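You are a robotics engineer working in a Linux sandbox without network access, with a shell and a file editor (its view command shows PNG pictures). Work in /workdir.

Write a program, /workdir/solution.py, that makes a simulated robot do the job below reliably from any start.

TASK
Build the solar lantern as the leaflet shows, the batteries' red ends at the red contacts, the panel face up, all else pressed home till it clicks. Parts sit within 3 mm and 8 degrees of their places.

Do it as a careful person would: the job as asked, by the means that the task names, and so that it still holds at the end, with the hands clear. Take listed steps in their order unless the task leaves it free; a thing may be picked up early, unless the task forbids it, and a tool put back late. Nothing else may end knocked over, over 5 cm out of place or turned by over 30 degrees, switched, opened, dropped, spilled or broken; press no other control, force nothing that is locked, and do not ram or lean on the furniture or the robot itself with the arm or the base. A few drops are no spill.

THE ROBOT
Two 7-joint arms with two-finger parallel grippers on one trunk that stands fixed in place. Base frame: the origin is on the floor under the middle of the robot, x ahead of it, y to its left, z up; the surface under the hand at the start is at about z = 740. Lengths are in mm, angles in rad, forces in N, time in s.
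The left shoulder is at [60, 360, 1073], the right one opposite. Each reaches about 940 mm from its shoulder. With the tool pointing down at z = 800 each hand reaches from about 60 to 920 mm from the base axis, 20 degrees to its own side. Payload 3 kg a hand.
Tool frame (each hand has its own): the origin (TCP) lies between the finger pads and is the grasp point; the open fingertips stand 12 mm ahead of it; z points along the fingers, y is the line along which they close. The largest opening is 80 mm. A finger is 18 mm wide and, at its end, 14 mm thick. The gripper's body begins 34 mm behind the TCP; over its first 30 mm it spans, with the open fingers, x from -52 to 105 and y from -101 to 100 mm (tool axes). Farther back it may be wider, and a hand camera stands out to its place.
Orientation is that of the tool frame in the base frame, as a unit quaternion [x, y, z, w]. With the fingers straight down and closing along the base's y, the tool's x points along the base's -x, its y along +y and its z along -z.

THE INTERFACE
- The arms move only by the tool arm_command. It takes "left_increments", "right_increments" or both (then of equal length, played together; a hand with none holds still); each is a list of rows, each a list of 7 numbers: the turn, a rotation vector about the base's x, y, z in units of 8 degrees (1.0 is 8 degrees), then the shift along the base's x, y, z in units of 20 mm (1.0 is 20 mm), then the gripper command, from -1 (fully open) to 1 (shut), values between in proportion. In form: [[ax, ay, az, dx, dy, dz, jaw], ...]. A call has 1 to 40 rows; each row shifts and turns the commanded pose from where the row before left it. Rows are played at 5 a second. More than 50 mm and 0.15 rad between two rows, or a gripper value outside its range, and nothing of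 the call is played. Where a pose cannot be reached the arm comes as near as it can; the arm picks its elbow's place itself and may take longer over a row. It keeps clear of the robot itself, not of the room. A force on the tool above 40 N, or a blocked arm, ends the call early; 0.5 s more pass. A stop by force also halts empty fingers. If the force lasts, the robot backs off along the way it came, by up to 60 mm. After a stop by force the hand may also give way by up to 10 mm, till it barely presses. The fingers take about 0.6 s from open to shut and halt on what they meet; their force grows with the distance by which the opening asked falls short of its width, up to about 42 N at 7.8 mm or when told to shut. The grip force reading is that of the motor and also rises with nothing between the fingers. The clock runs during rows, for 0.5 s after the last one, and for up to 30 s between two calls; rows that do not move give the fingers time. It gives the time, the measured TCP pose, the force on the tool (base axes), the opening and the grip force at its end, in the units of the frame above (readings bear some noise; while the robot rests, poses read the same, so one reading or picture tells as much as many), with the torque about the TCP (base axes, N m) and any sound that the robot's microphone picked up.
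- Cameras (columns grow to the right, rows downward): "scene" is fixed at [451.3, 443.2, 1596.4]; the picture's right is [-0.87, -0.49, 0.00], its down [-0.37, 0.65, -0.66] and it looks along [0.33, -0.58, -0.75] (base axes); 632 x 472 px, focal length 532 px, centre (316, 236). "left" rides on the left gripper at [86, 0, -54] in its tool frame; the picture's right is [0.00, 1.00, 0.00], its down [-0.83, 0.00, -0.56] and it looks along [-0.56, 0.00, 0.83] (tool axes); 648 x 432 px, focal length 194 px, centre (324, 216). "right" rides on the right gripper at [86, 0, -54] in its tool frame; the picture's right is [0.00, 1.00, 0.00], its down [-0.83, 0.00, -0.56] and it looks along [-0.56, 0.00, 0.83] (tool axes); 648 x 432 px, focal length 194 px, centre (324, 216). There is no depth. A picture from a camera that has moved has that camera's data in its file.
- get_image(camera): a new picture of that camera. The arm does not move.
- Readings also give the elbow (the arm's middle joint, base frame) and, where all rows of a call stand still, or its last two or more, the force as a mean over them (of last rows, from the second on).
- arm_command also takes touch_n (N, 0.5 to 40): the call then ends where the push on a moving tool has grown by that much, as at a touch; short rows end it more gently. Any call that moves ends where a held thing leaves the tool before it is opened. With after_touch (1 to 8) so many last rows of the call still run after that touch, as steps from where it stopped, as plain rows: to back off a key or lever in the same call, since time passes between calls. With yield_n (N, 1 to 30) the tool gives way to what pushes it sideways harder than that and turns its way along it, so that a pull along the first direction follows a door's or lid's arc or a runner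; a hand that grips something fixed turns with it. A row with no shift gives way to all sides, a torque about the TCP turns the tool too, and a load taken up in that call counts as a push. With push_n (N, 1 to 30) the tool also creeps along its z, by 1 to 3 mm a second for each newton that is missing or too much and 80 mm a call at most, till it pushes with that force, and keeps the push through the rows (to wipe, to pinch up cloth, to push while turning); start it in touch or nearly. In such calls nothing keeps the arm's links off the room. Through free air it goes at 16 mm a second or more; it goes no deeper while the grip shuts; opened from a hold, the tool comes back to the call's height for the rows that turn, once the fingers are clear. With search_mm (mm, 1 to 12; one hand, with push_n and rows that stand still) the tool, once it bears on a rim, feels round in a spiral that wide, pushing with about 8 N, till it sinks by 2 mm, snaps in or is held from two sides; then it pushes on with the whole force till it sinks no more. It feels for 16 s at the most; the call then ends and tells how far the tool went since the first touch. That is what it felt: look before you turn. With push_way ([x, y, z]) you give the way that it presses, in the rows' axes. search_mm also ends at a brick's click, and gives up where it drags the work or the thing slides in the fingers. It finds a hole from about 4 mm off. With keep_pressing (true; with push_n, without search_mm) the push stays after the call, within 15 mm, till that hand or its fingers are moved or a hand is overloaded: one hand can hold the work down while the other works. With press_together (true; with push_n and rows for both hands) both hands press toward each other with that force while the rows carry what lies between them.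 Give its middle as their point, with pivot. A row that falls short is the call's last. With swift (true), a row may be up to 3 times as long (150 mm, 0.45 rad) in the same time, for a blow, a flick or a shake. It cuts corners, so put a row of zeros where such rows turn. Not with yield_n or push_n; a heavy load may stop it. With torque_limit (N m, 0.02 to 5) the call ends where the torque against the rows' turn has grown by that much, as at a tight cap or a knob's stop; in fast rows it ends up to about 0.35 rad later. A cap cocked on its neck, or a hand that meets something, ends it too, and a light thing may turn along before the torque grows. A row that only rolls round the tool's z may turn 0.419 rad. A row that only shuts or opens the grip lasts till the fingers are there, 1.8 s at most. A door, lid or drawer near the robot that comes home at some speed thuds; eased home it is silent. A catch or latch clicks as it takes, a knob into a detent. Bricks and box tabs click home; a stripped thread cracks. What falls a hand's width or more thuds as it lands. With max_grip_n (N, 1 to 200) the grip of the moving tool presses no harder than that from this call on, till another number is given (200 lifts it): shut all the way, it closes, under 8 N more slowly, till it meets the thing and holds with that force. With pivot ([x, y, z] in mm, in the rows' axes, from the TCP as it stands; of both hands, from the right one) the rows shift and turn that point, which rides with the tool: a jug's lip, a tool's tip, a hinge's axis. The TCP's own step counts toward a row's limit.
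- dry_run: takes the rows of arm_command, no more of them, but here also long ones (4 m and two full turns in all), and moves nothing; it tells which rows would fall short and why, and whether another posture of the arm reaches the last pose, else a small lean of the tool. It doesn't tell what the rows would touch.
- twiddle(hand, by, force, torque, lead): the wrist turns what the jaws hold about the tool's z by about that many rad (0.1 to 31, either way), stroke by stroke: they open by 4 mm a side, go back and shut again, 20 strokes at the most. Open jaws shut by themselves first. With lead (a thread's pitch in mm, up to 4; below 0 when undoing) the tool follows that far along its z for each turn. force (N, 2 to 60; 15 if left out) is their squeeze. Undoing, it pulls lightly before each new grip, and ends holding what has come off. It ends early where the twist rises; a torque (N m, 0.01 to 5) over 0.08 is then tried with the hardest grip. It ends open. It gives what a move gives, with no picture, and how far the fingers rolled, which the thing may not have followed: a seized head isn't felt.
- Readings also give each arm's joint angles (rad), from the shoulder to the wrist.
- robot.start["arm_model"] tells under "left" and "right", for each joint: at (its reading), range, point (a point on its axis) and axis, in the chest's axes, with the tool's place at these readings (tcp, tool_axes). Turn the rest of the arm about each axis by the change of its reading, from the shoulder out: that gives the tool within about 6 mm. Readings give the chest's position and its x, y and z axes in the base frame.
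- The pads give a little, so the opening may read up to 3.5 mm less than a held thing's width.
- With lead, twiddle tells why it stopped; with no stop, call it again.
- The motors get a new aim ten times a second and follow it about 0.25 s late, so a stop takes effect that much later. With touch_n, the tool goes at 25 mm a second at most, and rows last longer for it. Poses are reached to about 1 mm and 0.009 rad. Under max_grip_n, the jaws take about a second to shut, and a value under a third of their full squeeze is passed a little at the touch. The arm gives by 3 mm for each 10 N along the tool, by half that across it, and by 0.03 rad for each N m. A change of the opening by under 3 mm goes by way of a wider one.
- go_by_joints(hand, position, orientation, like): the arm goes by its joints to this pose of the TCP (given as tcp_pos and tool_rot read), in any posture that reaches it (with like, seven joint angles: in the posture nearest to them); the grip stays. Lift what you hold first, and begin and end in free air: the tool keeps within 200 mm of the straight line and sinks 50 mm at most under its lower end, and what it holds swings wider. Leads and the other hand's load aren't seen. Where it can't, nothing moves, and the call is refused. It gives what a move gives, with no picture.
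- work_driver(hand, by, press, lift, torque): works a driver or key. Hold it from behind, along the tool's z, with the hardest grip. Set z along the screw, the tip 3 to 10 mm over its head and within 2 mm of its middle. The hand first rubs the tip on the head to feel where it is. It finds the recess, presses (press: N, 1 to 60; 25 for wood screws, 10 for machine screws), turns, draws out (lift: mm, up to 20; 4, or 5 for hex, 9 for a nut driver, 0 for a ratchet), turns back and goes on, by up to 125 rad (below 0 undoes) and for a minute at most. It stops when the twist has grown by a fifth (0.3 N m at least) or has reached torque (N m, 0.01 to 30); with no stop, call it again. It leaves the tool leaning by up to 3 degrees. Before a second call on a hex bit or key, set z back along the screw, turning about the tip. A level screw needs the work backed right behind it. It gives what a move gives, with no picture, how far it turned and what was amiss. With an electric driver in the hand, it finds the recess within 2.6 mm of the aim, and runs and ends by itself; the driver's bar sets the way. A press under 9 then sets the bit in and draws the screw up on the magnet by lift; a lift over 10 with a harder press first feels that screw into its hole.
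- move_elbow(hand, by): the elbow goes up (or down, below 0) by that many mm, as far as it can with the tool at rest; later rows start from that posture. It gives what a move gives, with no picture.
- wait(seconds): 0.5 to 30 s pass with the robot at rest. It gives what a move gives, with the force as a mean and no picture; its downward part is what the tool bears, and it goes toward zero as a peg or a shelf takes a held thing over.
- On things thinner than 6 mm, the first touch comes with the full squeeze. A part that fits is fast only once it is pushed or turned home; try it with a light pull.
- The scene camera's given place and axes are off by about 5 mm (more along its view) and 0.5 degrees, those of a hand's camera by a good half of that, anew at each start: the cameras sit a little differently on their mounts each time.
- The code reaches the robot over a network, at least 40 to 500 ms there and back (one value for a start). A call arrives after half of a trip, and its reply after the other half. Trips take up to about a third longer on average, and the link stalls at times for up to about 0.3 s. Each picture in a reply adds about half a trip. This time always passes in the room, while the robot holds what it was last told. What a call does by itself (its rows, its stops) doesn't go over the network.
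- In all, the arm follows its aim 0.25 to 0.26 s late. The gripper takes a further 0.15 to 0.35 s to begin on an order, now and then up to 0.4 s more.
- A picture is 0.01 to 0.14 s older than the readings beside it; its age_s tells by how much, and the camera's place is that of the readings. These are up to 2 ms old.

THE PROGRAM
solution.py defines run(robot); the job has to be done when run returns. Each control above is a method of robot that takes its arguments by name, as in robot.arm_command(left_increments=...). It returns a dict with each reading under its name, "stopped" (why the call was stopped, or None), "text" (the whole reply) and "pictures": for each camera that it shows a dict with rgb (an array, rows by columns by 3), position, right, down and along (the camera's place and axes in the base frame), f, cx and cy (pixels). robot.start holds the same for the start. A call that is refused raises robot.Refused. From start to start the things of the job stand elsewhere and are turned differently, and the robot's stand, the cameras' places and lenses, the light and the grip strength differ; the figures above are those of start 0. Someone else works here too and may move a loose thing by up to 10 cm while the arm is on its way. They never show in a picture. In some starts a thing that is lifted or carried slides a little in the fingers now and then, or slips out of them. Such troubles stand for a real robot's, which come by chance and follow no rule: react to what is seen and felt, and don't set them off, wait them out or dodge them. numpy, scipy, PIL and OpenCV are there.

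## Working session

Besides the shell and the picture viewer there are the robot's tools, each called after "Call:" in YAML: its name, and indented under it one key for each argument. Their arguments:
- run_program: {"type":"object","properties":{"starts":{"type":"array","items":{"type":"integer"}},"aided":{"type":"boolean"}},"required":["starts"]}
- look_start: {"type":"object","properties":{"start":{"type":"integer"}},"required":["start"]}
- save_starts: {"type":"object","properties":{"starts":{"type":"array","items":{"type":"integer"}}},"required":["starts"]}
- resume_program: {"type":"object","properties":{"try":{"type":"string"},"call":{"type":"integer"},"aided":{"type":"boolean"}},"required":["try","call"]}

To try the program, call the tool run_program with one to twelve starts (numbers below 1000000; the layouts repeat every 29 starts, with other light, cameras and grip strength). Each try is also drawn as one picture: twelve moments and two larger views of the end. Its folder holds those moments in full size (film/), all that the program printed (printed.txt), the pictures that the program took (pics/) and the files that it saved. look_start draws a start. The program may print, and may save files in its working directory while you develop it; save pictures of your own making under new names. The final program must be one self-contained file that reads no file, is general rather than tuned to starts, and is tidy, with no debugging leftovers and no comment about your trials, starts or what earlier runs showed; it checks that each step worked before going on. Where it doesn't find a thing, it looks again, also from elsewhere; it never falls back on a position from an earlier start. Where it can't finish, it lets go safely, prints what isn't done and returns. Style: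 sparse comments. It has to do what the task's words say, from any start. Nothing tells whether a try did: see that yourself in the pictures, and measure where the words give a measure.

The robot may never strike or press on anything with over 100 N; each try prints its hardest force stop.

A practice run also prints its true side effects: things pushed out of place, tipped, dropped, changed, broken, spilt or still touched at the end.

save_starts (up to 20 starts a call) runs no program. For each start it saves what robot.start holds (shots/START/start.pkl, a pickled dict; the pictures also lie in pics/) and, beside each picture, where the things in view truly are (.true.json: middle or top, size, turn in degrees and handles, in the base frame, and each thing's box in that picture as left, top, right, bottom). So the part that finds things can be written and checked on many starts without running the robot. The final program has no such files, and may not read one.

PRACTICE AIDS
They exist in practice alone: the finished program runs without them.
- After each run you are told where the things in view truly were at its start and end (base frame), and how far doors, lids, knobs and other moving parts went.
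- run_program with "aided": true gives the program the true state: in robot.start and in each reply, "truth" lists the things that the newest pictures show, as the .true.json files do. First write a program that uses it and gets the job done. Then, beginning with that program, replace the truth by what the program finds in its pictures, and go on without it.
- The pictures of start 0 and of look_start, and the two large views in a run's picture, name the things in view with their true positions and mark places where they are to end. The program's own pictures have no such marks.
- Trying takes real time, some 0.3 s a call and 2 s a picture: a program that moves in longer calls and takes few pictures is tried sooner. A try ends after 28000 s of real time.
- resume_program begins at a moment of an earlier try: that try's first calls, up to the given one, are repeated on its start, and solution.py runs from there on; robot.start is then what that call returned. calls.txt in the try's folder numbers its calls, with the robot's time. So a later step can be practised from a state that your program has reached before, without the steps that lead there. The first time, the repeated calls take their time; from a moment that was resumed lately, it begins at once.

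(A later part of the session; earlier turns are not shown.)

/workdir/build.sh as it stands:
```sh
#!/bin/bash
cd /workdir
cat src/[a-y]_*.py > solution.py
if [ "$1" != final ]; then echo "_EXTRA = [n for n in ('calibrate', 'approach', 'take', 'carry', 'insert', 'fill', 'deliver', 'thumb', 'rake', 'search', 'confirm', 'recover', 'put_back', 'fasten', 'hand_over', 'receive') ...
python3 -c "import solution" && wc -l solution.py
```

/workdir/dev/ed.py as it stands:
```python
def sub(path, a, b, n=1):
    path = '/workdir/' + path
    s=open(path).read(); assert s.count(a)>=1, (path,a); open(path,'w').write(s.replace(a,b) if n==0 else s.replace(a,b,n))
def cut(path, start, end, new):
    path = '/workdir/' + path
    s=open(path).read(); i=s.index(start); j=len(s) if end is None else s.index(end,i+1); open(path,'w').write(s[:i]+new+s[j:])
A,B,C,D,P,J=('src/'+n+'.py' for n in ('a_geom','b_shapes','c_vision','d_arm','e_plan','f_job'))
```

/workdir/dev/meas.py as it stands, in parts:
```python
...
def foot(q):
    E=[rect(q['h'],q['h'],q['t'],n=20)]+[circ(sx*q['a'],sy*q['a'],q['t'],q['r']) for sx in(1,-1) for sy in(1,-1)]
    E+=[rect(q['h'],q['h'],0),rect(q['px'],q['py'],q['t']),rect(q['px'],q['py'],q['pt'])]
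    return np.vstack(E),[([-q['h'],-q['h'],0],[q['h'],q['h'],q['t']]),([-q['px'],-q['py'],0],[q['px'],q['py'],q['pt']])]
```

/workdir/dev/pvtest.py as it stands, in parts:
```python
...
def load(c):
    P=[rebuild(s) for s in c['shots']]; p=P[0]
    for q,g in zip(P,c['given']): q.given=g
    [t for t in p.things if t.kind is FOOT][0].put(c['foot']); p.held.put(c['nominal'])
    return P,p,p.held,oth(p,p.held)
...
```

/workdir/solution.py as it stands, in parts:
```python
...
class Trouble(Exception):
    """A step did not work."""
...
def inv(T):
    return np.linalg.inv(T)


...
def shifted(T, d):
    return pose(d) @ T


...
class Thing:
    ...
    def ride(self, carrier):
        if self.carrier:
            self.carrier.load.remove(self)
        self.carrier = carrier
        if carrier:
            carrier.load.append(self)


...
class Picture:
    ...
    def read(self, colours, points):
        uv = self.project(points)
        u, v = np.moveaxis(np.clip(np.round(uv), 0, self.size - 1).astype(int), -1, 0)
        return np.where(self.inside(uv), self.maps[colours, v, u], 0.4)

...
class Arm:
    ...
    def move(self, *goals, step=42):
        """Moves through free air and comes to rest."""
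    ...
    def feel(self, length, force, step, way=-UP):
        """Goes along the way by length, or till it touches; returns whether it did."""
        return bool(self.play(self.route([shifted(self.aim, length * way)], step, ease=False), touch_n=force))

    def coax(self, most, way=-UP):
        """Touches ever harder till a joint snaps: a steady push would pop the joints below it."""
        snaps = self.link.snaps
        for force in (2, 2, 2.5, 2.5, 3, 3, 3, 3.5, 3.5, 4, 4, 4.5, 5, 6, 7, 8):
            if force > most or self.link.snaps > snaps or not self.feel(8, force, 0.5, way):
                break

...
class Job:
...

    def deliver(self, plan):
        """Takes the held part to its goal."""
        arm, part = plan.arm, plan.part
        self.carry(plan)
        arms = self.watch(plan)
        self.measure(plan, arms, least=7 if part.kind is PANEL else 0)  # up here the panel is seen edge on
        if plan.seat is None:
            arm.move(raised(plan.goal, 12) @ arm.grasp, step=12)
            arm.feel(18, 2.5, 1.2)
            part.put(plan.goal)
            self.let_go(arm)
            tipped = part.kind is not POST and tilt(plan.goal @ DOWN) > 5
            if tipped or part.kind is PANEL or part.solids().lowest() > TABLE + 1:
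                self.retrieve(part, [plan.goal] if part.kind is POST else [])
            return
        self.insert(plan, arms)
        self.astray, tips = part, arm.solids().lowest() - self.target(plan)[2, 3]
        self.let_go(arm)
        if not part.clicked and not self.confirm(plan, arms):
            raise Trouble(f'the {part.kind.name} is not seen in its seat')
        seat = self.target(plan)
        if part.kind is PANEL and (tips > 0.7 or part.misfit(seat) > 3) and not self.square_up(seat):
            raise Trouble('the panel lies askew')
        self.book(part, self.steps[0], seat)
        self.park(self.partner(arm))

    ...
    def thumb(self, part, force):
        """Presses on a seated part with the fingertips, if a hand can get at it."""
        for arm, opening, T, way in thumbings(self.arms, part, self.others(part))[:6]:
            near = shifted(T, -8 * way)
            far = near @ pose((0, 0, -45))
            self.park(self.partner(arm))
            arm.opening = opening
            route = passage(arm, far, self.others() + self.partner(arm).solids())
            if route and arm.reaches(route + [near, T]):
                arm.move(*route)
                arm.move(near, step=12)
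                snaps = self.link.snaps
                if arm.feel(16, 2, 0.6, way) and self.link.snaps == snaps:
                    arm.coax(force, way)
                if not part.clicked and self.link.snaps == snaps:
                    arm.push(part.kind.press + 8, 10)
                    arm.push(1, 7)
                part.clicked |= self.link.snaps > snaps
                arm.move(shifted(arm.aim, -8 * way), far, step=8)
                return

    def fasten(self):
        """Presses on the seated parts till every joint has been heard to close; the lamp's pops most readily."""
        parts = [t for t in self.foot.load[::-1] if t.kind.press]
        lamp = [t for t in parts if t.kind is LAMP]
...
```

Call:
run_program:
  starts: [96,97,98,99,100,101,102,103,104,105,106,107]

```text
start 96: the program ran to its end; ended at 514 s after 257 calls; force stops 1, the hardest at 40 N; side effects: sl cell0 on the floor; picture: runs/060_start96/film.png
truly, at the start (base frame, mm): lantern foot middle [705.0, -74.0, 756.0], turned -106.0 degrees; lantern solar panel middle [647.0, 105.0, 756.0], turned -76.0 degrees; red-ended battery middle [621.0, 206.0, 753.0], turned 14.0 degrees; red-ended battery middle [633.0, 162.0, 753.0], turned 14.0 degrees; lamp unit middle [844.0, -30.0, 774.0], turned -109.0 degrees; opal shade middle [754.0, 193.0, 776.0], turned -105.0 degrees; corner post middle [803.0, -299.0, 804.0], turned -71.0 degrees; corner post middle [816.0, -337.0, 804.0], turned -71.0 degrees; corner post middle [829.0, -375.0, 804.0], turned -71.0 degrees; corner post middle [842.0, -413.0, 804.0], turned -71.0 degrees; lantern roof middle [673.0, -259.0, 754.0], turned -98.0 degrees; panel frame middle [715.0, -397.0, 748.0], turned -89.0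 degrees; parts rest middle [636.0, 148.0, 747.0], turned -76.0 degrees; post holder middle [822.0, -356.0, 752.0], turned -71.0 degrees
truly, at the end (base frame, mm): lantern foot middle [705.0, -74.0, 756.0], turned -106.0 degrees; lantern solar panel middle [647.0, 105.0, 756.0], turned -76.0 degrees; red-ended battery middle [452.0, 240.0, 7.0], turned -169.0 degrees; red-ended battery middle [720.0, -78.0, 767.0], turned -106.0 degrees; lamp unit middle [844.0, -30.0, 774.0], turned -109.0 degrees; opal shade middle [754.0, 193.0, 776.0], turned -105.0 degrees; corner post middle [803.0, -299.0, 804.0], turned -71.0 degrees; corner post middle [816.0, -337.0, 804.0], turned -71.0 degrees; corner post middle [829.0, -375.0, 804.0], turned -71.0 degrees; corner post middle [842.0, -413.0, 804.0], turned -71.0 degrees; lantern roof middle [673.0, -259.0, 754.0], turned -98.0 degrees; panel frame middle [715.0, -397.0, 748.0], turned -89.0 degrees; parts rest middle [636.0, 147.0, 747.0], turned -76.0 degrees
the battery slipped out; trying again
Not done: lamp unit, shade, post, post, post, post, roof, solar panel, panel frame (a joint does not click shut)

start 97: the program ran to its end; ended at 805 s after 415 calls; force stops 0; side effects: none; picture: runs/060_start97/film.png
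truly, at the start (base frame, mm): lantern foot middle [739.0, -69.0, 756.0], turned -94.0 degrees; lantern solar panel middle [679.0, 89.0, 756.0], turned -83.0 degrees; red-ended battery middle [667.0, 192.0, 753.0], turned 7.0 degrees; red-ended battery middle [672.0, 148.0, 753.0], turned 7.0 degrees; lamp unit middle [863.0, 83.0, 774.0], turned -87.0 degrees; opal shade middle [813.0, 224.0, 776.0], turned -75.0 degrees; corner post middle [788.0, -249.0, 804.0], turned -94.0 degrees; corner post middle [785.0, -289.0, 804.0], turned -94.0 degrees; corner post middle [782.0, -329.0, 804.0], turned -94.0 degrees; corner post middle [779.0, -369.0, 804.0], turned -94.0 degrees; lantern roof middle [606.0, -183.0, 754.0], turned -84.0 degrees; panel frame middle [598.0, -358.0, 748.0], turned -93.0 degrees; parts rest middle [674.0, 133.0, 747.0], turned -83.0 degrees; post holder middle [783.0, -309.0, 752.0], turned -94.0 degrees
truly, at the end (base frame, mm): lantern foot middle [739.0, -69.0, 756.0], turned -94.0 degrees; lantern solar panel middle [739.0, -69.0, 872.0], turned -94.0 degrees; lamp unit middle [739.0, -69.0, 790.0], turned -95.0 degrees; opal shade middle [739.0, -69.0, 818.0], turned -94.0 degrees; corner post middle [778.0, -114.0, 803.0], turned -94.0 degrees; corner post middle [694.0, -108.0, 803.0], turned -79.0 degrees; corner post middle [701.0, -24.0, 803.0], turned -64.0 degrees; corner post middle [784.0, -31.0, 803.0], turned -94.0 degrees; lantern roof middle [739.0, -69.0, 861.0], turned -94.0 degrees; panel frame middle [739.0, -69.0, 869.0], turned -94.0 degrees
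a joint popped open; it will be pressed home again

start 98: the program ran to its end; ended at 1420 s after 735 calls; force stops 0; side effects: none; picture: runs/060_start98/film.png
truly, at the start (base frame, mm): lantern foot middle [726.0, -60.0, 756.0], turned -75.0 degrees; lantern solar panel middle [626.0, 70.0, 756.0], turned -91.0 degrees; red-ended battery middle [627.0, 174.0, 753.0], turned -1.0 degrees; red-ended battery middle [626.0, 129.0, 753.0], turned -1.0 degrees; lamp unit middle [787.0, 64.0, 774.0], turned -94.0 degrees; opal shade middle [885.0, 108.0, 776.0], turned -87.0 degrees; corner post middle [808.0, -227.0, 804.0], turned -73.0 degrees; corner post middle [820.0, -266.0, 804.0], turned -73.0 degrees; corner post middle [831.0, -304.0, 804.0], turned -73.0 degrees; corner post middle [843.0, -342.0, 804.0], turned -73.0 degrees; lantern roof middle [662.0, -195.0, 754.0], turned -92.0 degrees; panel frame middle [698.0, -313.0, 748.0], turned -74.0 degrees; parts rest middle [626.0, 114.0, 747.0], turned -91.0 degrees
truly, at the end (base frame, mm): lantern foot middle [728.0, -58.0, 756.0], turned -75.0 degrees; lantern solar panel middle [728.0, -58.0, 872.0], turned -74.0 degrees; lamp unit middle [728.0, -58.0, 790.0], turned -74.0 degrees; opal shade middle [728.0, -58.0, 818.0], turned -74.0 degrees; corner post middle [780.0, -87.0, 803.0], turned -60.0 degrees; corner post middle [757.0, -6.0, 803.0], turned -45.0 degrees; corner post middle [699.0, -109.0, 803.0], turned -45.0 degrees; corner post middle [676.0, -28.0, 803.0], turned -60.0 degrees; lantern roof middle [728.0, -58.0, 861.0], turned -74.0 degrees; panel frame middle [728.0, -58.0, 869.0], turned -74.0 degrees
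a joint popped open; it will be pressed home again
a joint popped open; it will be pressed home again
a joint popped open; it will be pressed home again
a joint popped open; it will be pressed home again

start 99: the program ran to its end; ended at 566 s after 364 calls; force stops 0; side effects: none; picture: runs/060_start99/film.png
truly, at the start (base frame, mm): lantern foot middle [706.0, -108.0, 756.0], turned -110.0 degrees; lantern solar panel middle [597.0, 84.0, 756.0], turned -99.0 degrees; red-ended battery middle [613.0, 187.0, 753.0], turned -9.0 degrees; red-ended battery middle [606.0, 142.0, 753.0], turned -9.0 degrees; lamp unit middle [840.0, 65.0, 774.0], turned -70.0 degrees; opal shade middle [874.0, 209.0, 776.0], turned -97.0 degrees; corner post middle [855.0, -264.0, 804.0], turned -119.0 degrees; corner post middle [836.0, -299.0, 804.0], turned -119.0 degrees; corner post middle [816.0, -334.0, 804.0], turned -119.0 degrees; corner post middle [797.0, -369.0, 804.0], turned -119.0 degrees; lantern roof middle [666.0, -276.0, 754.0], turned -99.0 degrees; panel frame middle [704.0, -435.0, 748.0], turned -65.0 degrees; parts rest middle [604.0, 128.0, 747.0], turned -99.0 degrees
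truly, at the end (base frame, mm): lantern foot middle [707.0, -109.0, 756.0], turned -110.0 degrees; lantern solar panel middle [707.0, -109.0, 872.0], turned -110.0 degrees; lamp unit middle [707.0, -109.0, 790.0], turned -110.0 degrees; opal shade middle [707.0, -109.0, 818.0], turned -110.0 degrees; corner post middle [653.0, -134.0, 803.0], turned -110.0 degrees; corner post middle [682.0, -55.0, 803.0], turned -140.0 degrees; corner post middle [732.0, -163.0, 803.0], turned -95.0 degrees; corner post middle [761.0, -84.0, 803.0], turned -110.0 degrees; lantern roof middle [707.0, -109.0, 861.0], turned -110.0 degrees; panel frame middle [707.0, -109.0, 869.0], turned -20.0 degrees; parts rest middle [604.0, 127.0, 747.0], turned -99.0 degrees

start 100: the program ran to its end; ended at 846 s after 414 calls; force stops 0; side effects: none; picture: runs/060_start100/film.png
truly, at the start (base frame, mm): lantern foot middle [703.0, -82.0, 756.0], turned -104.0 degrees; lantern solar panel middle [613.0, 80.0, 756.0], turned -93.0 degrees; red-ended battery middle [619.0, 184.0, 753.0], turned -3.0 degrees; red-ended battery middle [616.0, 139.0, 753.0], turned -3.0 degrees; lamp unit middle [844.0, 42.0, 774.0], turned -92.0 degrees; opal shade middle [791.0, 210.0, 776.0], turned -72.0 degrees; corner post middle [794.0, -200.0, 804.0], turned -96.0 degrees; corner post middle [790.0, -240.0, 804.0], turned -96.0 degrees; corner post middle [786.0, -280.0, 804.0], turned -96.0 degrees; corner post middle [782.0, -320.0, 804.0], turned -96.0 degrees; lantern roof middle [649.0, -232.0, 754.0], turned -84.0 degrees; panel frame middle [600.0, -337.0, 748.0], turned -91.0 degrees; parts rest middle [616.0, 124.0, 747.0], turned -93.0 degrees; post holder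 middle [788.0, -260.0, 752.0], turned -96.0 degrees
truly, at the end (base frame, mm): lantern foot middle [703.0, -82.0, 756.0], turned -105.0 degrees; lantern solar panel middle [703.0, -82.0, 872.0], turned -105.0 degrees; lamp unit middle [703.0, -82.0, 790.0], turned -105.0 degrees; opal shade middle [703.0, -82.0, 818.0], turned -105.0 degrees; corner post middle [754.0, -52.0, 803.0], turned -105.0 degrees; corner post middle [733.0, -133.0, 803.0], turned -89.0 degrees; corner post middle [673.0, -31.0, 803.0], turned -75.0 degrees; corner post middle [652.0, -112.0, 803.0], turned -75.0 degrees; lantern roof middle [703.0, -82.0, 861.0], turned -105.0 degrees; panel frame middle [703.0, -82.0, 869.0], turned -105.0 degrees; parts rest middle [616.0, 124.0, 747.0], turned -93.0 degrees
a joint popped open; it will be pressed home again

start 101: the program ran to its end; ended at 750 s after 427 calls; force stops 0; side effects: none; picture: runs/060_start101/film.png
truly, at the start (base frame, mm): lantern foot middle [759.0, -88.0, 756.0], turned -60.0 degrees; lantern solar panel middle [690.0, 92.0, 756.0], turned -80.0 degrees; red-ended battery middle [673.0, 194.0, 753.0], turned 10.0 degrees; red-ended battery middle [681.0, 150.0, 753.0], turned 10.0 degrees; lamp unit middle [792.0, 75.0, 774.0], turned -91.0 degrees; opal shade middle [889.0, 82.0, 776.0], turned -58.0 degrees; corner post middle [822.0, -212.0, 804.0], turned -93.0 degrees; corner post middle [820.0, -252.0, 804.0], turned -93.0 degrees; corner post middle [818.0, -292.0, 804.0], turned -93.0 degrees; corner post middle [816.0, -332.0, 804.0], turned -93.0 degrees; lantern roof middle [653.0, -264.0, 754.0], turned -62.0 degrees; panel frame middle [714.0, -385.0, 748.0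], turned -87.0 degrees; parts rest middle [683.0, 135.0, 747.0], turned -80.0 degrees; post holder middle [819.0, -272.0, 752.0], turned -93.0 degrees
truly, at the end (base frame, mm): lantern foot middle [759.0, -86.0, 756.0], turned -60.0 degrees; lantern solar panel middle [759.0, -86.0, 872.0], turned -60.0 degrees; lamp unit middle [759.0, -86.0, 790.0], turned -60.0 degrees; opal shade middle [759.0, -86.0, 818.0], turned -60.0 degrees; corner post middle [816.0, -101.0, 803.0], turned -45.0 degrees; corner post middle [701.0, -71.0, 803.0], turned -75.0 degrees; corner post middle [743.0, -143.0, 803.0], turned -104.0 degrees; corner post middle [774.0, -29.0, 803.0], turned -90.0 degrees; lantern roof middle [759.0, -86.0, 861.0], turned -60.0 degrees; panel frame middle [759.0, -86.0, 869.0], turned -60.0 degrees
a joint popped open; it will be pressed home again
a joint popped open; it will be pressed home again

start 102: the program ran to its end; ended at 594 s after 362 calls; force stops 0; side effects: none; picture: runs/060_start102/film.png
truly, at the start (base frame, mm): lantern foot middle [744.0, -66.0, 756.0], turned -86.0 degrees; lantern solar panel middle [627.0, 32.0, 756.0], turned -88.0 degrees; red-ended battery middle [623.0, 136.0, 753.0], turned 2.0 degrees; red-ended battery middle [625.0, 91.0, 753.0], turned 2.0 degrees; lamp unit middle [804.0, 51.0, 774.0], turned -90.0 degrees; opal shade middle [827.0, 181.0, 776.0], turned -124.0 degrees; corner post middle [840.0, -177.0, 804.0], turned -104.0 degrees; corner post middle [830.0, -216.0, 804.0], turned -104.0 degrees; corner post middle [820.0, -255.0, 804.0], turned -104.0 degrees; corner post middle [810.0, -294.0, 804.0], turned -104.0 degrees; lantern roof middle [645.0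, -209.0, 754.0], turned -91.0 degrees; panel frame middle [637.0, -378.0, 748.0], turned -115.0 degrees; parts rest middle [625.0, 76.0, 747.0], turned -88.0 degrees; post holder middle [825.0, -235.0, 752.0], turned -104.0 degrees
truly, at the end (base frame, mm): lantern foot middle [743.0, -65.0, 756.0], turned -86.0 degrees; lantern solar panel middle [743.0, -65.0, 872.0], turned -86.0 degrees; lamp unit middle [743.0, -65.0, 790.0], turned -86.0 degrees; opal shade middle [743.0, -65.0, 818.0], turned -86.0 degrees; corner post middle [698.0, -26.0, 803.0], turned -116.0 degrees; corner post middle [704.0, -110.0, 803.0], turned -87.0 degrees; corner post middle [782.0, -20.0, 803.0], turned -86.0 degrees; corner post middle [788.0, -104.0, 803.0], turned -86.0 degrees; lantern roof middle [743.0, -65.0, 861.0], turned -86.0 degrees; panel frame middle [743.0, -65.0, 869.0], turned -86.0 degrees

start 103: the program ran to its end; ended at 766 s after 394 calls; force stops 0; side effects: none; picture: runs/060_start103/film.png
truly, at the start (base frame, mm): lantern foot middle [741.0, -109.0, 756.0], turned -82.0 degrees; lantern solar panel middle [690.0, 124.0, 756.0], turned -55.0 degrees; red-ended battery middle [630.0, 210.0, 753.0], turned 35.0 degrees; red-ended battery middle [656.0, 173.0, 753.0], turned 35.0 degrees; lamp unit middle [799.0, 64.0, 774.0], turned -82.0 degrees; opal shade middle [833.0, 226.0, 776.0], turned -117.0 degrees; corner post middle [843.0, -177.0, 804.0], turned -85.0 degrees; corner post middle [847.0, -217.0, 804.0], turned -85.0 degrees; corner post middle [850.0, -257.0, 804.0], turned -85.0 degrees; corner post middle [853.0, -297.0, 804.0], turned -85.0 degrees; lantern roof middle [736.0, -268.0, 754.0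], turned -103.0 degrees; panel frame middle [804.0, -447.0, 748.0], turned -67.0 degrees; parts rest middle [665.0, 160.0, 747.0], turned -55.0 degrees; post holder middle [848.0, -237.0, 752.0], turned -85.0 degrees
truly, at the end (base frame, mm): lantern foot middle [742.0, -108.0, 756.0], turned -82.0 degrees; lantern solar panel middle [742.0, -109.0, 872.0], turned -82.0 degrees; lamp unit middle [742.0, -108.0, 790.0], turned -82.0 degrees; opal shade middle [742.0, -108.0, 818.0], turned -81.0 degrees; corner post middle [694.0, -73.0, 803.0], turned -96.0 degrees; corner post middle [706.0, -156.0, 803.0], turned -82.0 degrees; corner post middle [777.0, -61.0, 803.0], turned -67.0 degrees; corner post middle [790.0, -144.0, 803.0], turned -125.0 degrees; lantern roof middle [742.0, -108.0, 861.0], turned -81.0 degrees; panel frame middle [742.0, -108.0, 869.0], turned -81.0 degrees; parts rest middle [665.0, 160.0, 747.0], turned -55.0 degrees
go_by_joints was refused: it found no way there; nothing moved; trying again

start 104: the program ran to its end; ended at 702 s after 433 calls; force stops 0; side effects: none; picture: runs/060_start104/film.png
truly, at the start (base frame, mm): lantern foot middle [772.0, -75.0, 756.0], turned -73.0 degrees; lantern solar panel middle [629.0, -27.0, 756.0], turned -98.0 degrees; red-ended battery middle [644.0, 76.0, 753.0], turned -8.0 degrees; red-ended battery middle [637.0, 31.0, 753.0], turned -8.0 degrees; lamp unit middle [756.0, 42.0, 774.0], turned -95.0 degrees; opal shade middle [684.0, 158.0, 776.0], turned -93.0 degrees; corner post middle [848.0, -196.0, 804.0], turned -106.0 degrees; corner post middle [837.0, -234.0, 804.0], turned -106.0 degrees; corner post middle [826.0, -273.0, 804.0],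 turned -106.0 degrees; corner post middle [815.0, -311.0, 804.0], turned -106.0 degrees; lantern roof middle [675.0, -219.0, 754.0], turned -88.0 degrees; panel frame middle [688.0, -336.0, 748.0], turned -112.0 degrees; parts rest middle [635.0, 16.0, 747.0], turned -98.0 degrees
truly, at the end (base frame, mm): lantern foot middle [772.0, -76.0, 756.0], turned -73.0 degrees; lantern solar panel middle [772.0, -76.0, 872.0], turned -73.0 degrees; lamp unit middle [772.0, -76.0, 790.0], turned -74.0 degrees; opal shade middle [772.0, -76.0, 818.0], turned -73.0 degrees; corner post middle [720.0, -48.0, 803.0], turned -119.0 degrees; corner post middle [744.0, -128.0, 803.0], turned -103.0 degrees; corner post middle [800.0, -23.0, 803.0], turned -103.0 degrees; corner post middle [824.0, -104.0, 803.0], turned -118.0 degrees; lantern roof middle [772.0, -76.0, 861.0], turned -73.0 degrees; panel frame middle [772.0, -76.0, 869.0], turned -73.0 degrees
a joint popped open; it will be pressed home again

start 105: the program ran to its end; ended at 582 s after 362 calls; force stops 0; side effects: none; picture: runs/060_start105/film.png
truly, at the start (base frame, mm): lantern foot middle [708.0, -76.0, 756.0], turned -64.0 degrees; lantern solar panel middle [601.0, 92.0, 756.0], turned -106.0 degrees; red-ended battery middle [630.0, 192.0, 753.0], turned -16.0 degrees; red-ended battery middle [617.0, 148.0, 753.0], turned -16.0 degrees; lamp unit middle [768.0, 118.0, 774.0], turned -110.0 degrees; opal shade middle [859.0, 226.0, 776.0], turned -81.0 degrees; corner post middle [845.0, -213.0, 804.0], turned -91.0 degrees; corner post middle [844.0, -253.0, 804.0], turned -91.0 degrees; corner post middle [844.0, -293.0, 804.0], turned -91.0 degrees;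 corner post middle [843.0, -333.0, 804.0], turned -91.0 degrees; lantern roof middle [704.0, -282.0, 754.0], turned -115.0 degrees; panel frame middle [707.0, -428.0, 748.0], turned -114.0 degrees; parts rest middle [613.0, 134.0, 747.0], turned -106.0 degrees; post holder middle [844.0, -273.0, 752.0], turned -91.0 degrees
truly, at the end (base frame, mm): lantern foot middle [708.0, -73.0, 756.0], turned -64.0 degrees; lantern solar panel middle [708.0, -74.0, 872.0], turned -65.0 degrees; lamp unit middle [708.0, -73.0, 790.0], turned -154.0 degrees; opal shade middle [708.0, -73.0, 818.0], turned -154.0 degrees; corner post middle [652.0, -54.0, 803.0], turned -79.0 degrees; corner post middle [689.0, -129.0, 803.0], turned -79.0 degrees; corner post middle [728.0, -17.0, 803.0], turned -49.0 degrees; corner post middle [764.0, -93.0, 803.0], turned -109.0 degrees; lantern roof middle [708.0, -73.0, 861.0], turned -64.0 degrees; panel frame middle [708.0, -73.0, 869.0], turned -64.0 degrees; parts rest middle [613.0, 133.0, 747.0], turned -106.0 degrees

start 106: the program ran to its end; ended at 666 s after 397 calls; force stops 0; side effects: none; picture: runs/060_start106/film.png
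truly, at the start (base frame, mm): lantern foot middle [774.0, -89.0, 756.0], turned -86.0 degrees; lantern solar panel middle [603.0, -34.0, 756.0], turned -100.0 degrees; red-ended battery middle [621.0, 68.0, 753.0], turned -10.0 degrees; red-ended battery middle [613.0, 24.0, 753.0], turned -10.0 degrees; lamp unit middle [815.0, 96.0, 774.0], turned -76.0 degrees; opal shade middle [693.0, 175.0, 776.0], turned -89.0 degrees; corner post middle [859.0, -235.0, 804.0], turned -100.0 degrees; corner post middle [852.0, -274.0, 804.0], turned -100.0 degrees; corner post middle [845.0, -313.0, 804.0], turned -100.0 degrees; corner post middle [838.0, -353.0, 804.0], turned -100.0 degrees; lantern roof middle [729.0, -288.0, 754.0], turned -77.0 degrees; panel frame middle [734.0, -426.0, 748.0], turned -124.0 degrees; parts rest middle [610.0, 9.0, 747.0], turned -100.0 degrees; post holder middle [848.0, -294.0, 752.0], turned -100.0 degrees
truly, at the end (base frame, mm): lantern foot middle [772.0, -89.0, 756.0], turned -86.0 degrees; lantern solar panel middle [772.0, -89.0, 872.0], turned -86.0 degrees; lamp unit middle [772.0, -89.0, 790.0], turned -86.0 degrees; opal shade middle [772.0, -89.0, 818.0], turned -86.0 degrees; corner post middle [727.0, -51.0, 803.0], turned -101.0 degrees; corner post middle [734.0, -135.0, 803.0], turned -86.0 degrees; corner post middle [811.0, -44.0, 803.0], turned -101.0 degrees; corner post middle [818.0, -128.0, 803.0], turned -116.0 degrees; lantern roof middle [772.0, -89.0, 861.0], turned -86.0 degrees; panel frame middle [772.0, -89.0, 869.0], turned -86.0 degrees
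a joint popped open; it will be pressed home again

start 107: the program ran to its end; ended at 728 s after 435 calls; force stops 0; side effects: none; picture: runs/060_start107/film.png
truly, at the start (base frame, mm): lantern foot middle [775.0, -73.0, 756.0], turned -90.0 degrees; lantern solar panel middle [632.0, 41.0, 756.0], turned -95.0 degrees; red-ended battery middle [641.0, 145.0, 753.0], turned -5.0 degrees; red-ended battery middle [637.0, 100.0, 753.0], turned -5.0 degrees; lamp unit middle [800.0, 43.0, 774.0], turned -87.0 degrees; opal shade middle [815.0, 169.0, 776.0], turned -114.0 degrees; corner post middle [859.0, -264.0, 804.0], turned -121.0 degrees; corner post middle [839.0, -298.0, 804.0], turned -121.0 degrees; corner post middle [818.0, -332.0, 804.0], turned -121.0 degrees; corner post middle [798.0, -367.0, 804.0], turned -121.0 degrees; lantern roof middle [670.0, -288.0, 754.0], turned -95.0 degrees; panel frame middle [686.0, -408.0, 748.0], turned -98.0 degrees; parts rest middle [636.0, 85.0, 747.0], turned -95.0 degrees; leaflet middle [1023.0, 18.0, 873.0], turned -85.0 degrees
truly, at the end (base frame, mm): lantern foot middle [778.0, -72.0, 756.0], turned -89.0 degrees; lantern solar panel middle [778.0, -72.0, 872.0], turned -89.0 degrees; lamp unit middle [778.0, -72.0, 790.0], turned -89.0 degrees; opal shade middle [778.0, -72.0, 818.0], turned -89.0 degrees; corner post middle [735.0, -31.0, 803.0], turned -134.0 degrees; corner post middle [736.0, -115.0, 803.0], turned -104.0 degrees; corner post middle [819.0, -29.0, 803.0], turned -102.0 degrees; corner post middle [820.0, -113.0, 803.0], turned -120.0 degrees; lantern roof middle [778.0, -72.0, 861.0], turned -89.0 degrees; panel frame middle [778.0, -72.0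, 869.0], turned -89.0 degrees
the lamp unit is not seen in its seat; trying again
```

```bash
cd /workdir; wc -l runs/060_start96/calls.txt; sed -n '28,175p' runs/060_start96/calls.txt | cut -c1-150 | grep -v dry_run | head -120; cat /tmp/pp.py
```

```text
257 runs/060_start96/calls.txt
28 55.1 s arm_command
29 55.1 s get_image
30 56.2 s arm_command
31 58.1 s arm_command
32 59.5 s arm_command
33 60.6 s arm_command
34 62.2 s arm_command
35 68.2 s arm_command
36 68.2 s get_image
38 73.1 s arm_command
40 73.2 s get_image
41 73.3 s get_image
42 75.2 s arm_command
43 75.2 s get_image
44 75.3 s get_image
45 77.2 s arm_command
46 79.3 s arm_command
47 81.4 s arm_command
48 83.4 s arm_command
49 84.7 s arm_command
50 86.8 s arm_command
52 92.0 s arm_command
54 97.1 s arm_command
56 100.3 s arm_command
57 100.4 s get_image
58 102.4 s arm_command
59 102.5 s get_image
60 103.5 s arm_command
61 105.5 s arm_command
62 106.8 s arm_command
63 108.0 s arm_command
64 109.5 s arm_command
65 110.7 s arm_command
66 114.1 s arm_command
68 117.1 s arm_command
70 126.0 s arm_command
71 128.3 s arm_command
72 128.4 s get_image
74 132.4 s arm_command
75 132.5 s get_image
77 137.9 s arm_command
78 138.0 s get_image
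80 142.5 s arm_command
81 142.5 s get_image
83 151.7 s arm_command
84 153.5 s arm_command
85 153.5 s get_image
87 159.6 s arm_command
88 159.6 s get_image
90 165.1 s arm_command
91 165.1 s get_image
93 168.4 s arm_command
94 168.4 s get_image
96 179.4 s arm_command
97 184.1 s go_by_joints
99 188.0 s arm_command
100 188.1 s get_image
102 193.5 s arm_command
103 193.6 s get_image
105 198.3 s arm_command
106 198.3 s get_image
108 202.4 s arm_command
109 202.4 s get_image
111 217.8 s arm_command
112 220.6 s arm_command
113 220.6 s get_image
115 226.1 s arm_command
116 226.1 s get_image
118 231.6 s arm_command
119 231.6 s get_image
121 234.9 s arm_command
122 234.9 s get_image
123 250.0 s arm_command
124 251.8 s arm_command
125 251.8 s get_image
127 256.1 s arm_command
128 259.2 s arm_command
129 259.3 s get_image
131 262.5 s arm_command
132 265.3 s arm_command
133 265.3 s get_image
135 268.2 s arm_command
136 272.4 s arm_command
137 272.4 s get_image
139 276.7 s arm_command
140 280.2 s arm_command
141 280.3 s get_image
143 284.0 s arm_command
144 287.5 s arm_command
145 287.6 s get_image
147 294.9 s arm_command
148 295.0 s get_image
150 300.8 s arm_command
151 300.9 s get_image
153 303.6 s arm_command
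154 303.6 s get_image
156 308.3 s arm_command
157 308.3 s get_image
159 319.5 s arm_command
161 325.1 s arm_command
162 325.1 s get_image
164 329.0 s arm_command
165 329.1 s get_image
167 334.5 s arm_command
168 334.6 s get_image
170 339.9 s arm_command
171 340.0 s get_image
173 353.4 s arm_command
174 357.5 s arm_command
175 358.5 s arm_command
import sys,json,glob,cv2,numpy as np
sys.path.insert(0,'/workdir/dev'); from view import *
run,a,b=sys.argv[1],int(sys.argv[2]),int(sys.argv[3]); c=eval(sys.argv[4]); half=float(sys.argv[5]); size=int(sys.argv[6]) if len(sys.argv)>6 else 320
F=sorted(glob.glob(f'/workdir/runs/{run}/pics/*.png'))
F=[f for f in F if not f.split('/')[-1].startswith('000')]
calls=[int(l.split()[0]) for l in open(f'/workdir/runs/{run}/calls.txt') if 'get_image' in l]
ims=[]
for f,n in zip(F,calls):
    if a<=n<=b:
        p={k:np.array(v) for k,v in json.load(open(f[:-3]+'json')).items()}; p['rgb']=cv2.imread(f)[...,::-1].copy(); p['tag']=f"{n} {f.split('/')[-1][:-4]}"
        ims.append(crop(p,c,half,size))
print(len(F),len(calls)); sheet(ims,1920//size,'/tmp/v.png')
```

View /workdir/runs/060_start96/film.png

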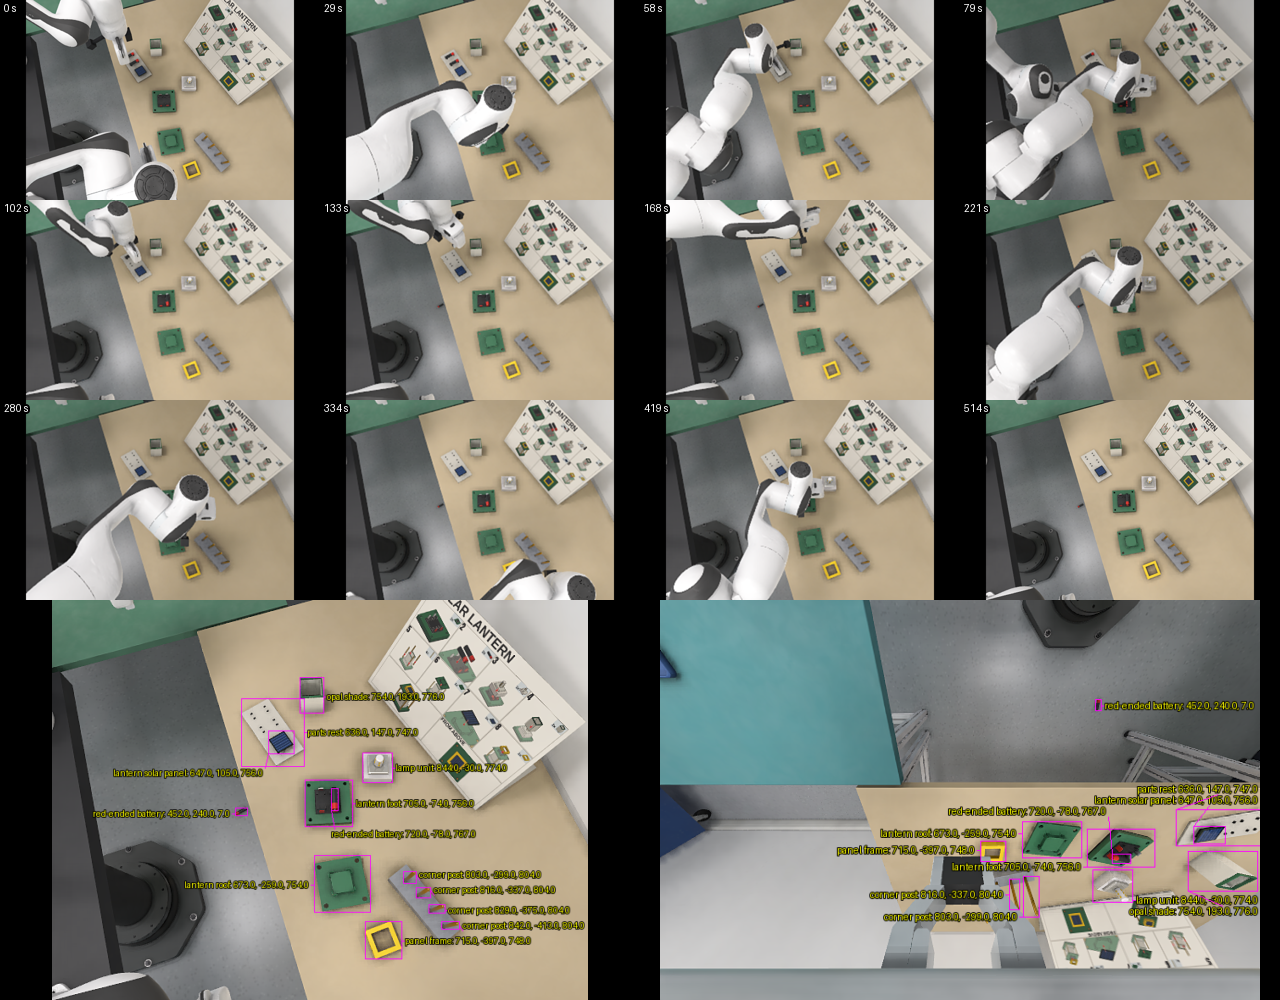

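```bash
cd /workdir; rm -rf /tmp/src_060; cp -r src /tmp/src_060; cp solution.py /tmp/solution_060.py; cat > /tmp/e1.py <<'E'
exec(open('dev/ed.py').read())
sub(J, """                if arm.feel(16, 2, 0.6, way) and self.link.snaps == snaps:
                    arm.coax(force, way)
                if not part.clicked and self.link.snaps == snaps:
""", """                met = arm.feel(16, 2, 0.6, way)
                if met and self.link.snaps == snaps:
                    arm.coax(force, way)
                if met and not part.clicked and self.link.snaps == snaps:
""")
sub(J, """                arm.move(shifted(arm.aim, -8 * way), far, step=8)
                return
""", """                arm.move(shifted(arm.aim, -8 * way), far, step=8)
                if not (met or part.clicked) and part is self.plan.part:
                    self.unbook(part)
                    raise Trouble(f'the {part.kind.name} is not felt in its seat')
                return
""")
sub(J, """    def deliver(self, plan):
""", """    def unbook(self, part):
        self.steps, self.astray = [(part.kind, inv(self.foot.T) @ part.T)] + self.steps, part
        part.ride(None)

    def deliver(self, plan):
""")
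E
python3 /tmp/e1.py; ./build.sh final; awk 'length>120 {print FNR}' solution.py; diff /tmp/solution_060.py solution.py; sed -n '173,257p' runs/060_start96/calls.txt | awk '{printf "%s:%s:%s ", $1,$2,substr($4,1,3)}'; echo; cat runs/060_start96/printed.txt
```

```text
1947 solution.py
1765a1766,1769
>     def unbook(self, part):
>         self.steps, self.astray = [(part.kind, inv(self.foot.T) @ part.T)] + self.steps, part
>         part.ride(None)
> 
1859c1863,1864
<                 if arm.feel(16, 2, 0.6, way) and self.link.snaps == snaps:
---
>                 met = arm.feel(16, 2, 0.6, way)
>                 if met and self.link.snaps == snaps:
1861c1866
<                 if not part.clicked and self.link.snaps == snaps:
---
>                 if met and not part.clicked and self.link.snaps == snaps:
1865a1871,1873
>                 if not (met or part.clicked) and part is self.plan.part:
>                     self.unbook(part)
>                     raise Trouble(f'the {part.kind.name} is not felt in its seat')
173:353.4:arm 174:357.5:arm 175:358.5:arm 176:358.5:get 177:358.6:dry 178:361.8:arm 179:361.8:get 180:361.9:dry 181:365.7:arm 182:365.7:get 183:365.9:dry 184:371.8:arm 185:371.9:get 186:377.1:dry 187:381.7:arm 188:383.4:arm 189:389.6:arm 190:390.7:arm 191:392.1:arm 192:393.5:arm 193:395.0:arm 194:396.2:arm 195:397.4:arm 196:399.2:arm 197:400.7:arm 198:402.1:arm 199:403.6:arm 200:405.0:arm 201:406.8:arm 202:408.2:arm 203:410.4:arm 204:412.4:arm 205:414.7:arm 206:417.3:arm 207:419.2:arm 208:422.2:arm 209:422.2:dry 210:423.0:arm 211:424.8:arm 212:430.6:arm 213:431.8:arm 214:433.1:arm 215:434.5:arm 216:436.0:arm 217:437.2:arm 218:438.4:arm 219:439.9:arm 220:441.9:arm 221:443.2:arm 222:445.0:arm 223:446.7:arm 224:448.3:arm 225:449.8:arm 226:451.9:arm 227:454.1:arm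 228:456.3:arm 229:457.6:arm 230:459.5:arm 231:462.9:arm 232:463.0:dry 233:463.7:arm 234:465.5:arm 235:471.1:arm 236:472.4:arm 237:473.5:arm 238:474.9:arm 239:476.6:arm 240:477.8:arm 241:479.0:arm 242:480.6:arm 243:482.2:arm 244:483.8:arm 245:485.8:arm 246:487.1:arm 247:488.7:arm 248:490.4:arm 249:492.6:arm 250:494.5:arm 251:496.2:arm 252:498.7:arm 253:500.7:arm 254:504.0:arm 255:504.1:dry 256:509.2:arm 257:514.0:go_ 
the battery slipped out; trying again
Not done: lamp unit, shade, post, post, post, post, roof, solar panel, panel frame (a joint does not click shut)
```

```bash
cd /workdir; python3 - <<'E'
import pickle,glob,numpy as np
D=[]
for f in glob.glob('runs/0[345]*/aims.pkl'):
    A=pickle.load(open(f,'rb'))
    for i,a in enumerate(A):
        if a[1]=='thumb' and a[0] in('touch','feel') and a[-1]==0.6:
            near=A[i-1][4][:3,3]; goal=a[4][:3,3]; way=(goal-near)/np.linalg.norm(goal-near)
            D.append((round((a[5][:3,3]-near)@way-8,1),a[0],round(way[2],1),f[5:16]))
for top in (True,False):
    d=sorted(x for x in D if (x[2]<-0.9)==top); print(top,len(d),np.percentile([x[0] for x in d],[0,5,50,95,99]),d[-8:])
E
```

```text
True 226 [-7.2   -5.775 -1.2   -0.1    0.   ] [(np.float64(0.0), 'touch', np.float64(-1.0), '036_start46'), (np.float64(0.0), 'touch', np.float64(-1.0), '036_start48'), (np.float64(-0.0), 'touch', np.float64(-1.0), '038_start48'), (np.float64(-0.0), 'touch', np.float64(-1.0), '038_start54'), (np.float64(0.0), 'touch', np.float64(-1.0), '057_start88'), (np.float64(0.0), 'touch', np.float64(-1.0), '059_start87'), (np.float64(0.1), 'touch', np.float64(-1.0), '057_start90'), (np.float64(0.2), 'touch', np.float64(-1.0), '036_start48')]
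False 61 [-2.6 -2.3 -1.5  1.   1.2] [(np.float64(0.3), 'touch', np.float64(-0.7), '036_start48'), (np.float64(0.3), 'touch', np.float64(-0.7), '036_start48'), (np.float64(0.6), 'touch', np.float64(-0.7), '036_start48'), (np.float64(0.6), 'touch', np.float64(-0.7), '057_start85'), (np.float64(1.0), 'touch', np.float64(-0.7), '036_start46'), (np.float64(1.1), 'touch', np.float64(-0.7), '046_start16'), (np.float64(1.2), 'touch', np.float64(-0.7), '038_start48'), (np.float64(1.2), 'touch', np.float64(-0.7), '057_start88')]
```

```bash
cd /workdir; ls; diff solution.py /tmp/solution_060.py; grep -n "def thumb" -A75 src/f_job.py
```

```text
build.sh
dev
pics
runs
shots
solution.py
src
start0
1766,1769d1765
<     def unbook(self, part):
<         self.steps, self.astray = [(part.kind, inv(self.foot.T) @ part.T)] + self.steps, part
<         part.ride(None)
< 
1863,1864c1859
<                 met = arm.feel(16, 2, 0.6, way)
<                 if met and self.link.snaps == snaps:
---
>                 if arm.feel(16, 2, 0.6, way) and self.link.snaps == snaps:
1866c1861
<                 if met and not part.clicked and self.link.snaps == snaps:
---
>                 if not part.clicked and self.link.snaps == snaps:
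1871,1873d1865
<                 if not (met or part.clicked) and part is self.plan.part:
<                     self.unbook(part)
<                     raise Trouble(f'the {part.kind.name} is not felt in its seat')
646:    def thumb(self, part, force):
647-        """Presses on a seated part with the fingertips, if a hand can get at it."""
648-        for arm, opening, T, way in thumbings(self.arms, part, self.others(part))[:6]:
649-            near = shifted(T, -8 * way)
650-            far = near @ pose((0, 0, -45))
651-            self.park(self.partner(arm))
652-            arm.opening = opening
653-            route = passage(arm, far, self.others() + self.partner(arm).solids())
654-            if route and arm.reaches(route + [near, T]):
655-                arm.move(*route)
656-                arm.move(near, step=12)
657-                snaps = self.link.snaps
658-                met = arm.feel(16, 2, 0.6, way)
659-                if met and self.link.snaps == snaps:
660-                    arm.coax(force, way)
661-                if met and not part.clicked and self.link.snaps == snaps:
662-                    arm.push(part.kind.press + 8, 10)
663-                    arm.push(1, 7)
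664-                part.clicked |= self.link.snaps > snaps
665-                arm.move(shifted(arm.aim, -8 * way), far, step=8)
666-                if not (met or part.clicked) and part is self.plan.part:
667-                    self.unbook(part)
668-                    raise Trouble(f'the {part.kind.name} is not felt in its seat')
669-                return
670-
671-    def fasten(self):
672-        """Presses on the seated parts till every joint has been heard to close; the lamp's pops most readily."""
673-        parts = [t for t in self.foot.load[::-1] if t.kind.press]
674-        lamp = [t for t in parts if t.kind is LAMP]
675-        order = ([t for t in parts if not t.clicked] + lamp + [t for t in parts if t.kind.gentle] + lamp
676-                 + [t for t in parts if t.kind is POST])
677-        for force, part in itertools.product((3.5, 5, 7), order):
678-            if self.unlatched() > 0:
679-                self.thumb(part, force if part.clicked else 8)
680-        self.link.snaps += min(0, self.unlatched())
681-
682-    # ---- the whole
683-
684-    def fill(self):
685-        """Fills the next seat of the lantern, whatever goes wrong on the way."""
686-        count, trouble, failures = len(self.steps), None, 0
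687-        for _ in range(12):
688-            try:
689-                if trouble and self.plan:
690-                    self.recover(self.plan)
691-                trouble = None
692-                if len(self.steps) < count:
693-                    return self.fasten()
694-                if self.plan and self.plan.arm.held and failures >= 2:
695-                    self.put_back(self.plan)
696-                    self.recover(self.plan)
697-                if not (self.plan and self.plan.arm.held):
698-                    self.plan, failures = self.approach(*self.steps[0]), 0
699-                    self.take(self.plan)
700-                if self.plan.passed:
701-                    self.hand_over(self.plan)
702-                self.deliver(self.plan)
703-            except (Trouble, ValueError) as mishap:
704-                print(f'{mishap}; trying again')
705-                trouble, failures = mishap, failures + 1
706-                if failures > 4:
707-                    break
708-        raise Trouble(trouble or 'too many tries')
709-
710-    def set_down(self, arm):
711-        """Puts the held part back, or else straight down."""
712-        try:
713-            self.put_back(self.plan)
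714-        except Trouble:
715-            if arm.held:
716-                x, y, z = arm.aim[:3, 3]
717-                arm.move(tool((max(x, 610), y, max(z, 1000)), heading(arm.aim)))
718-                arm.feel(arm.aim[2, 3] - TABLE, 2.5, 4)
719-                self.let_go(arm)
720-
721-    def withdraw(self):
```

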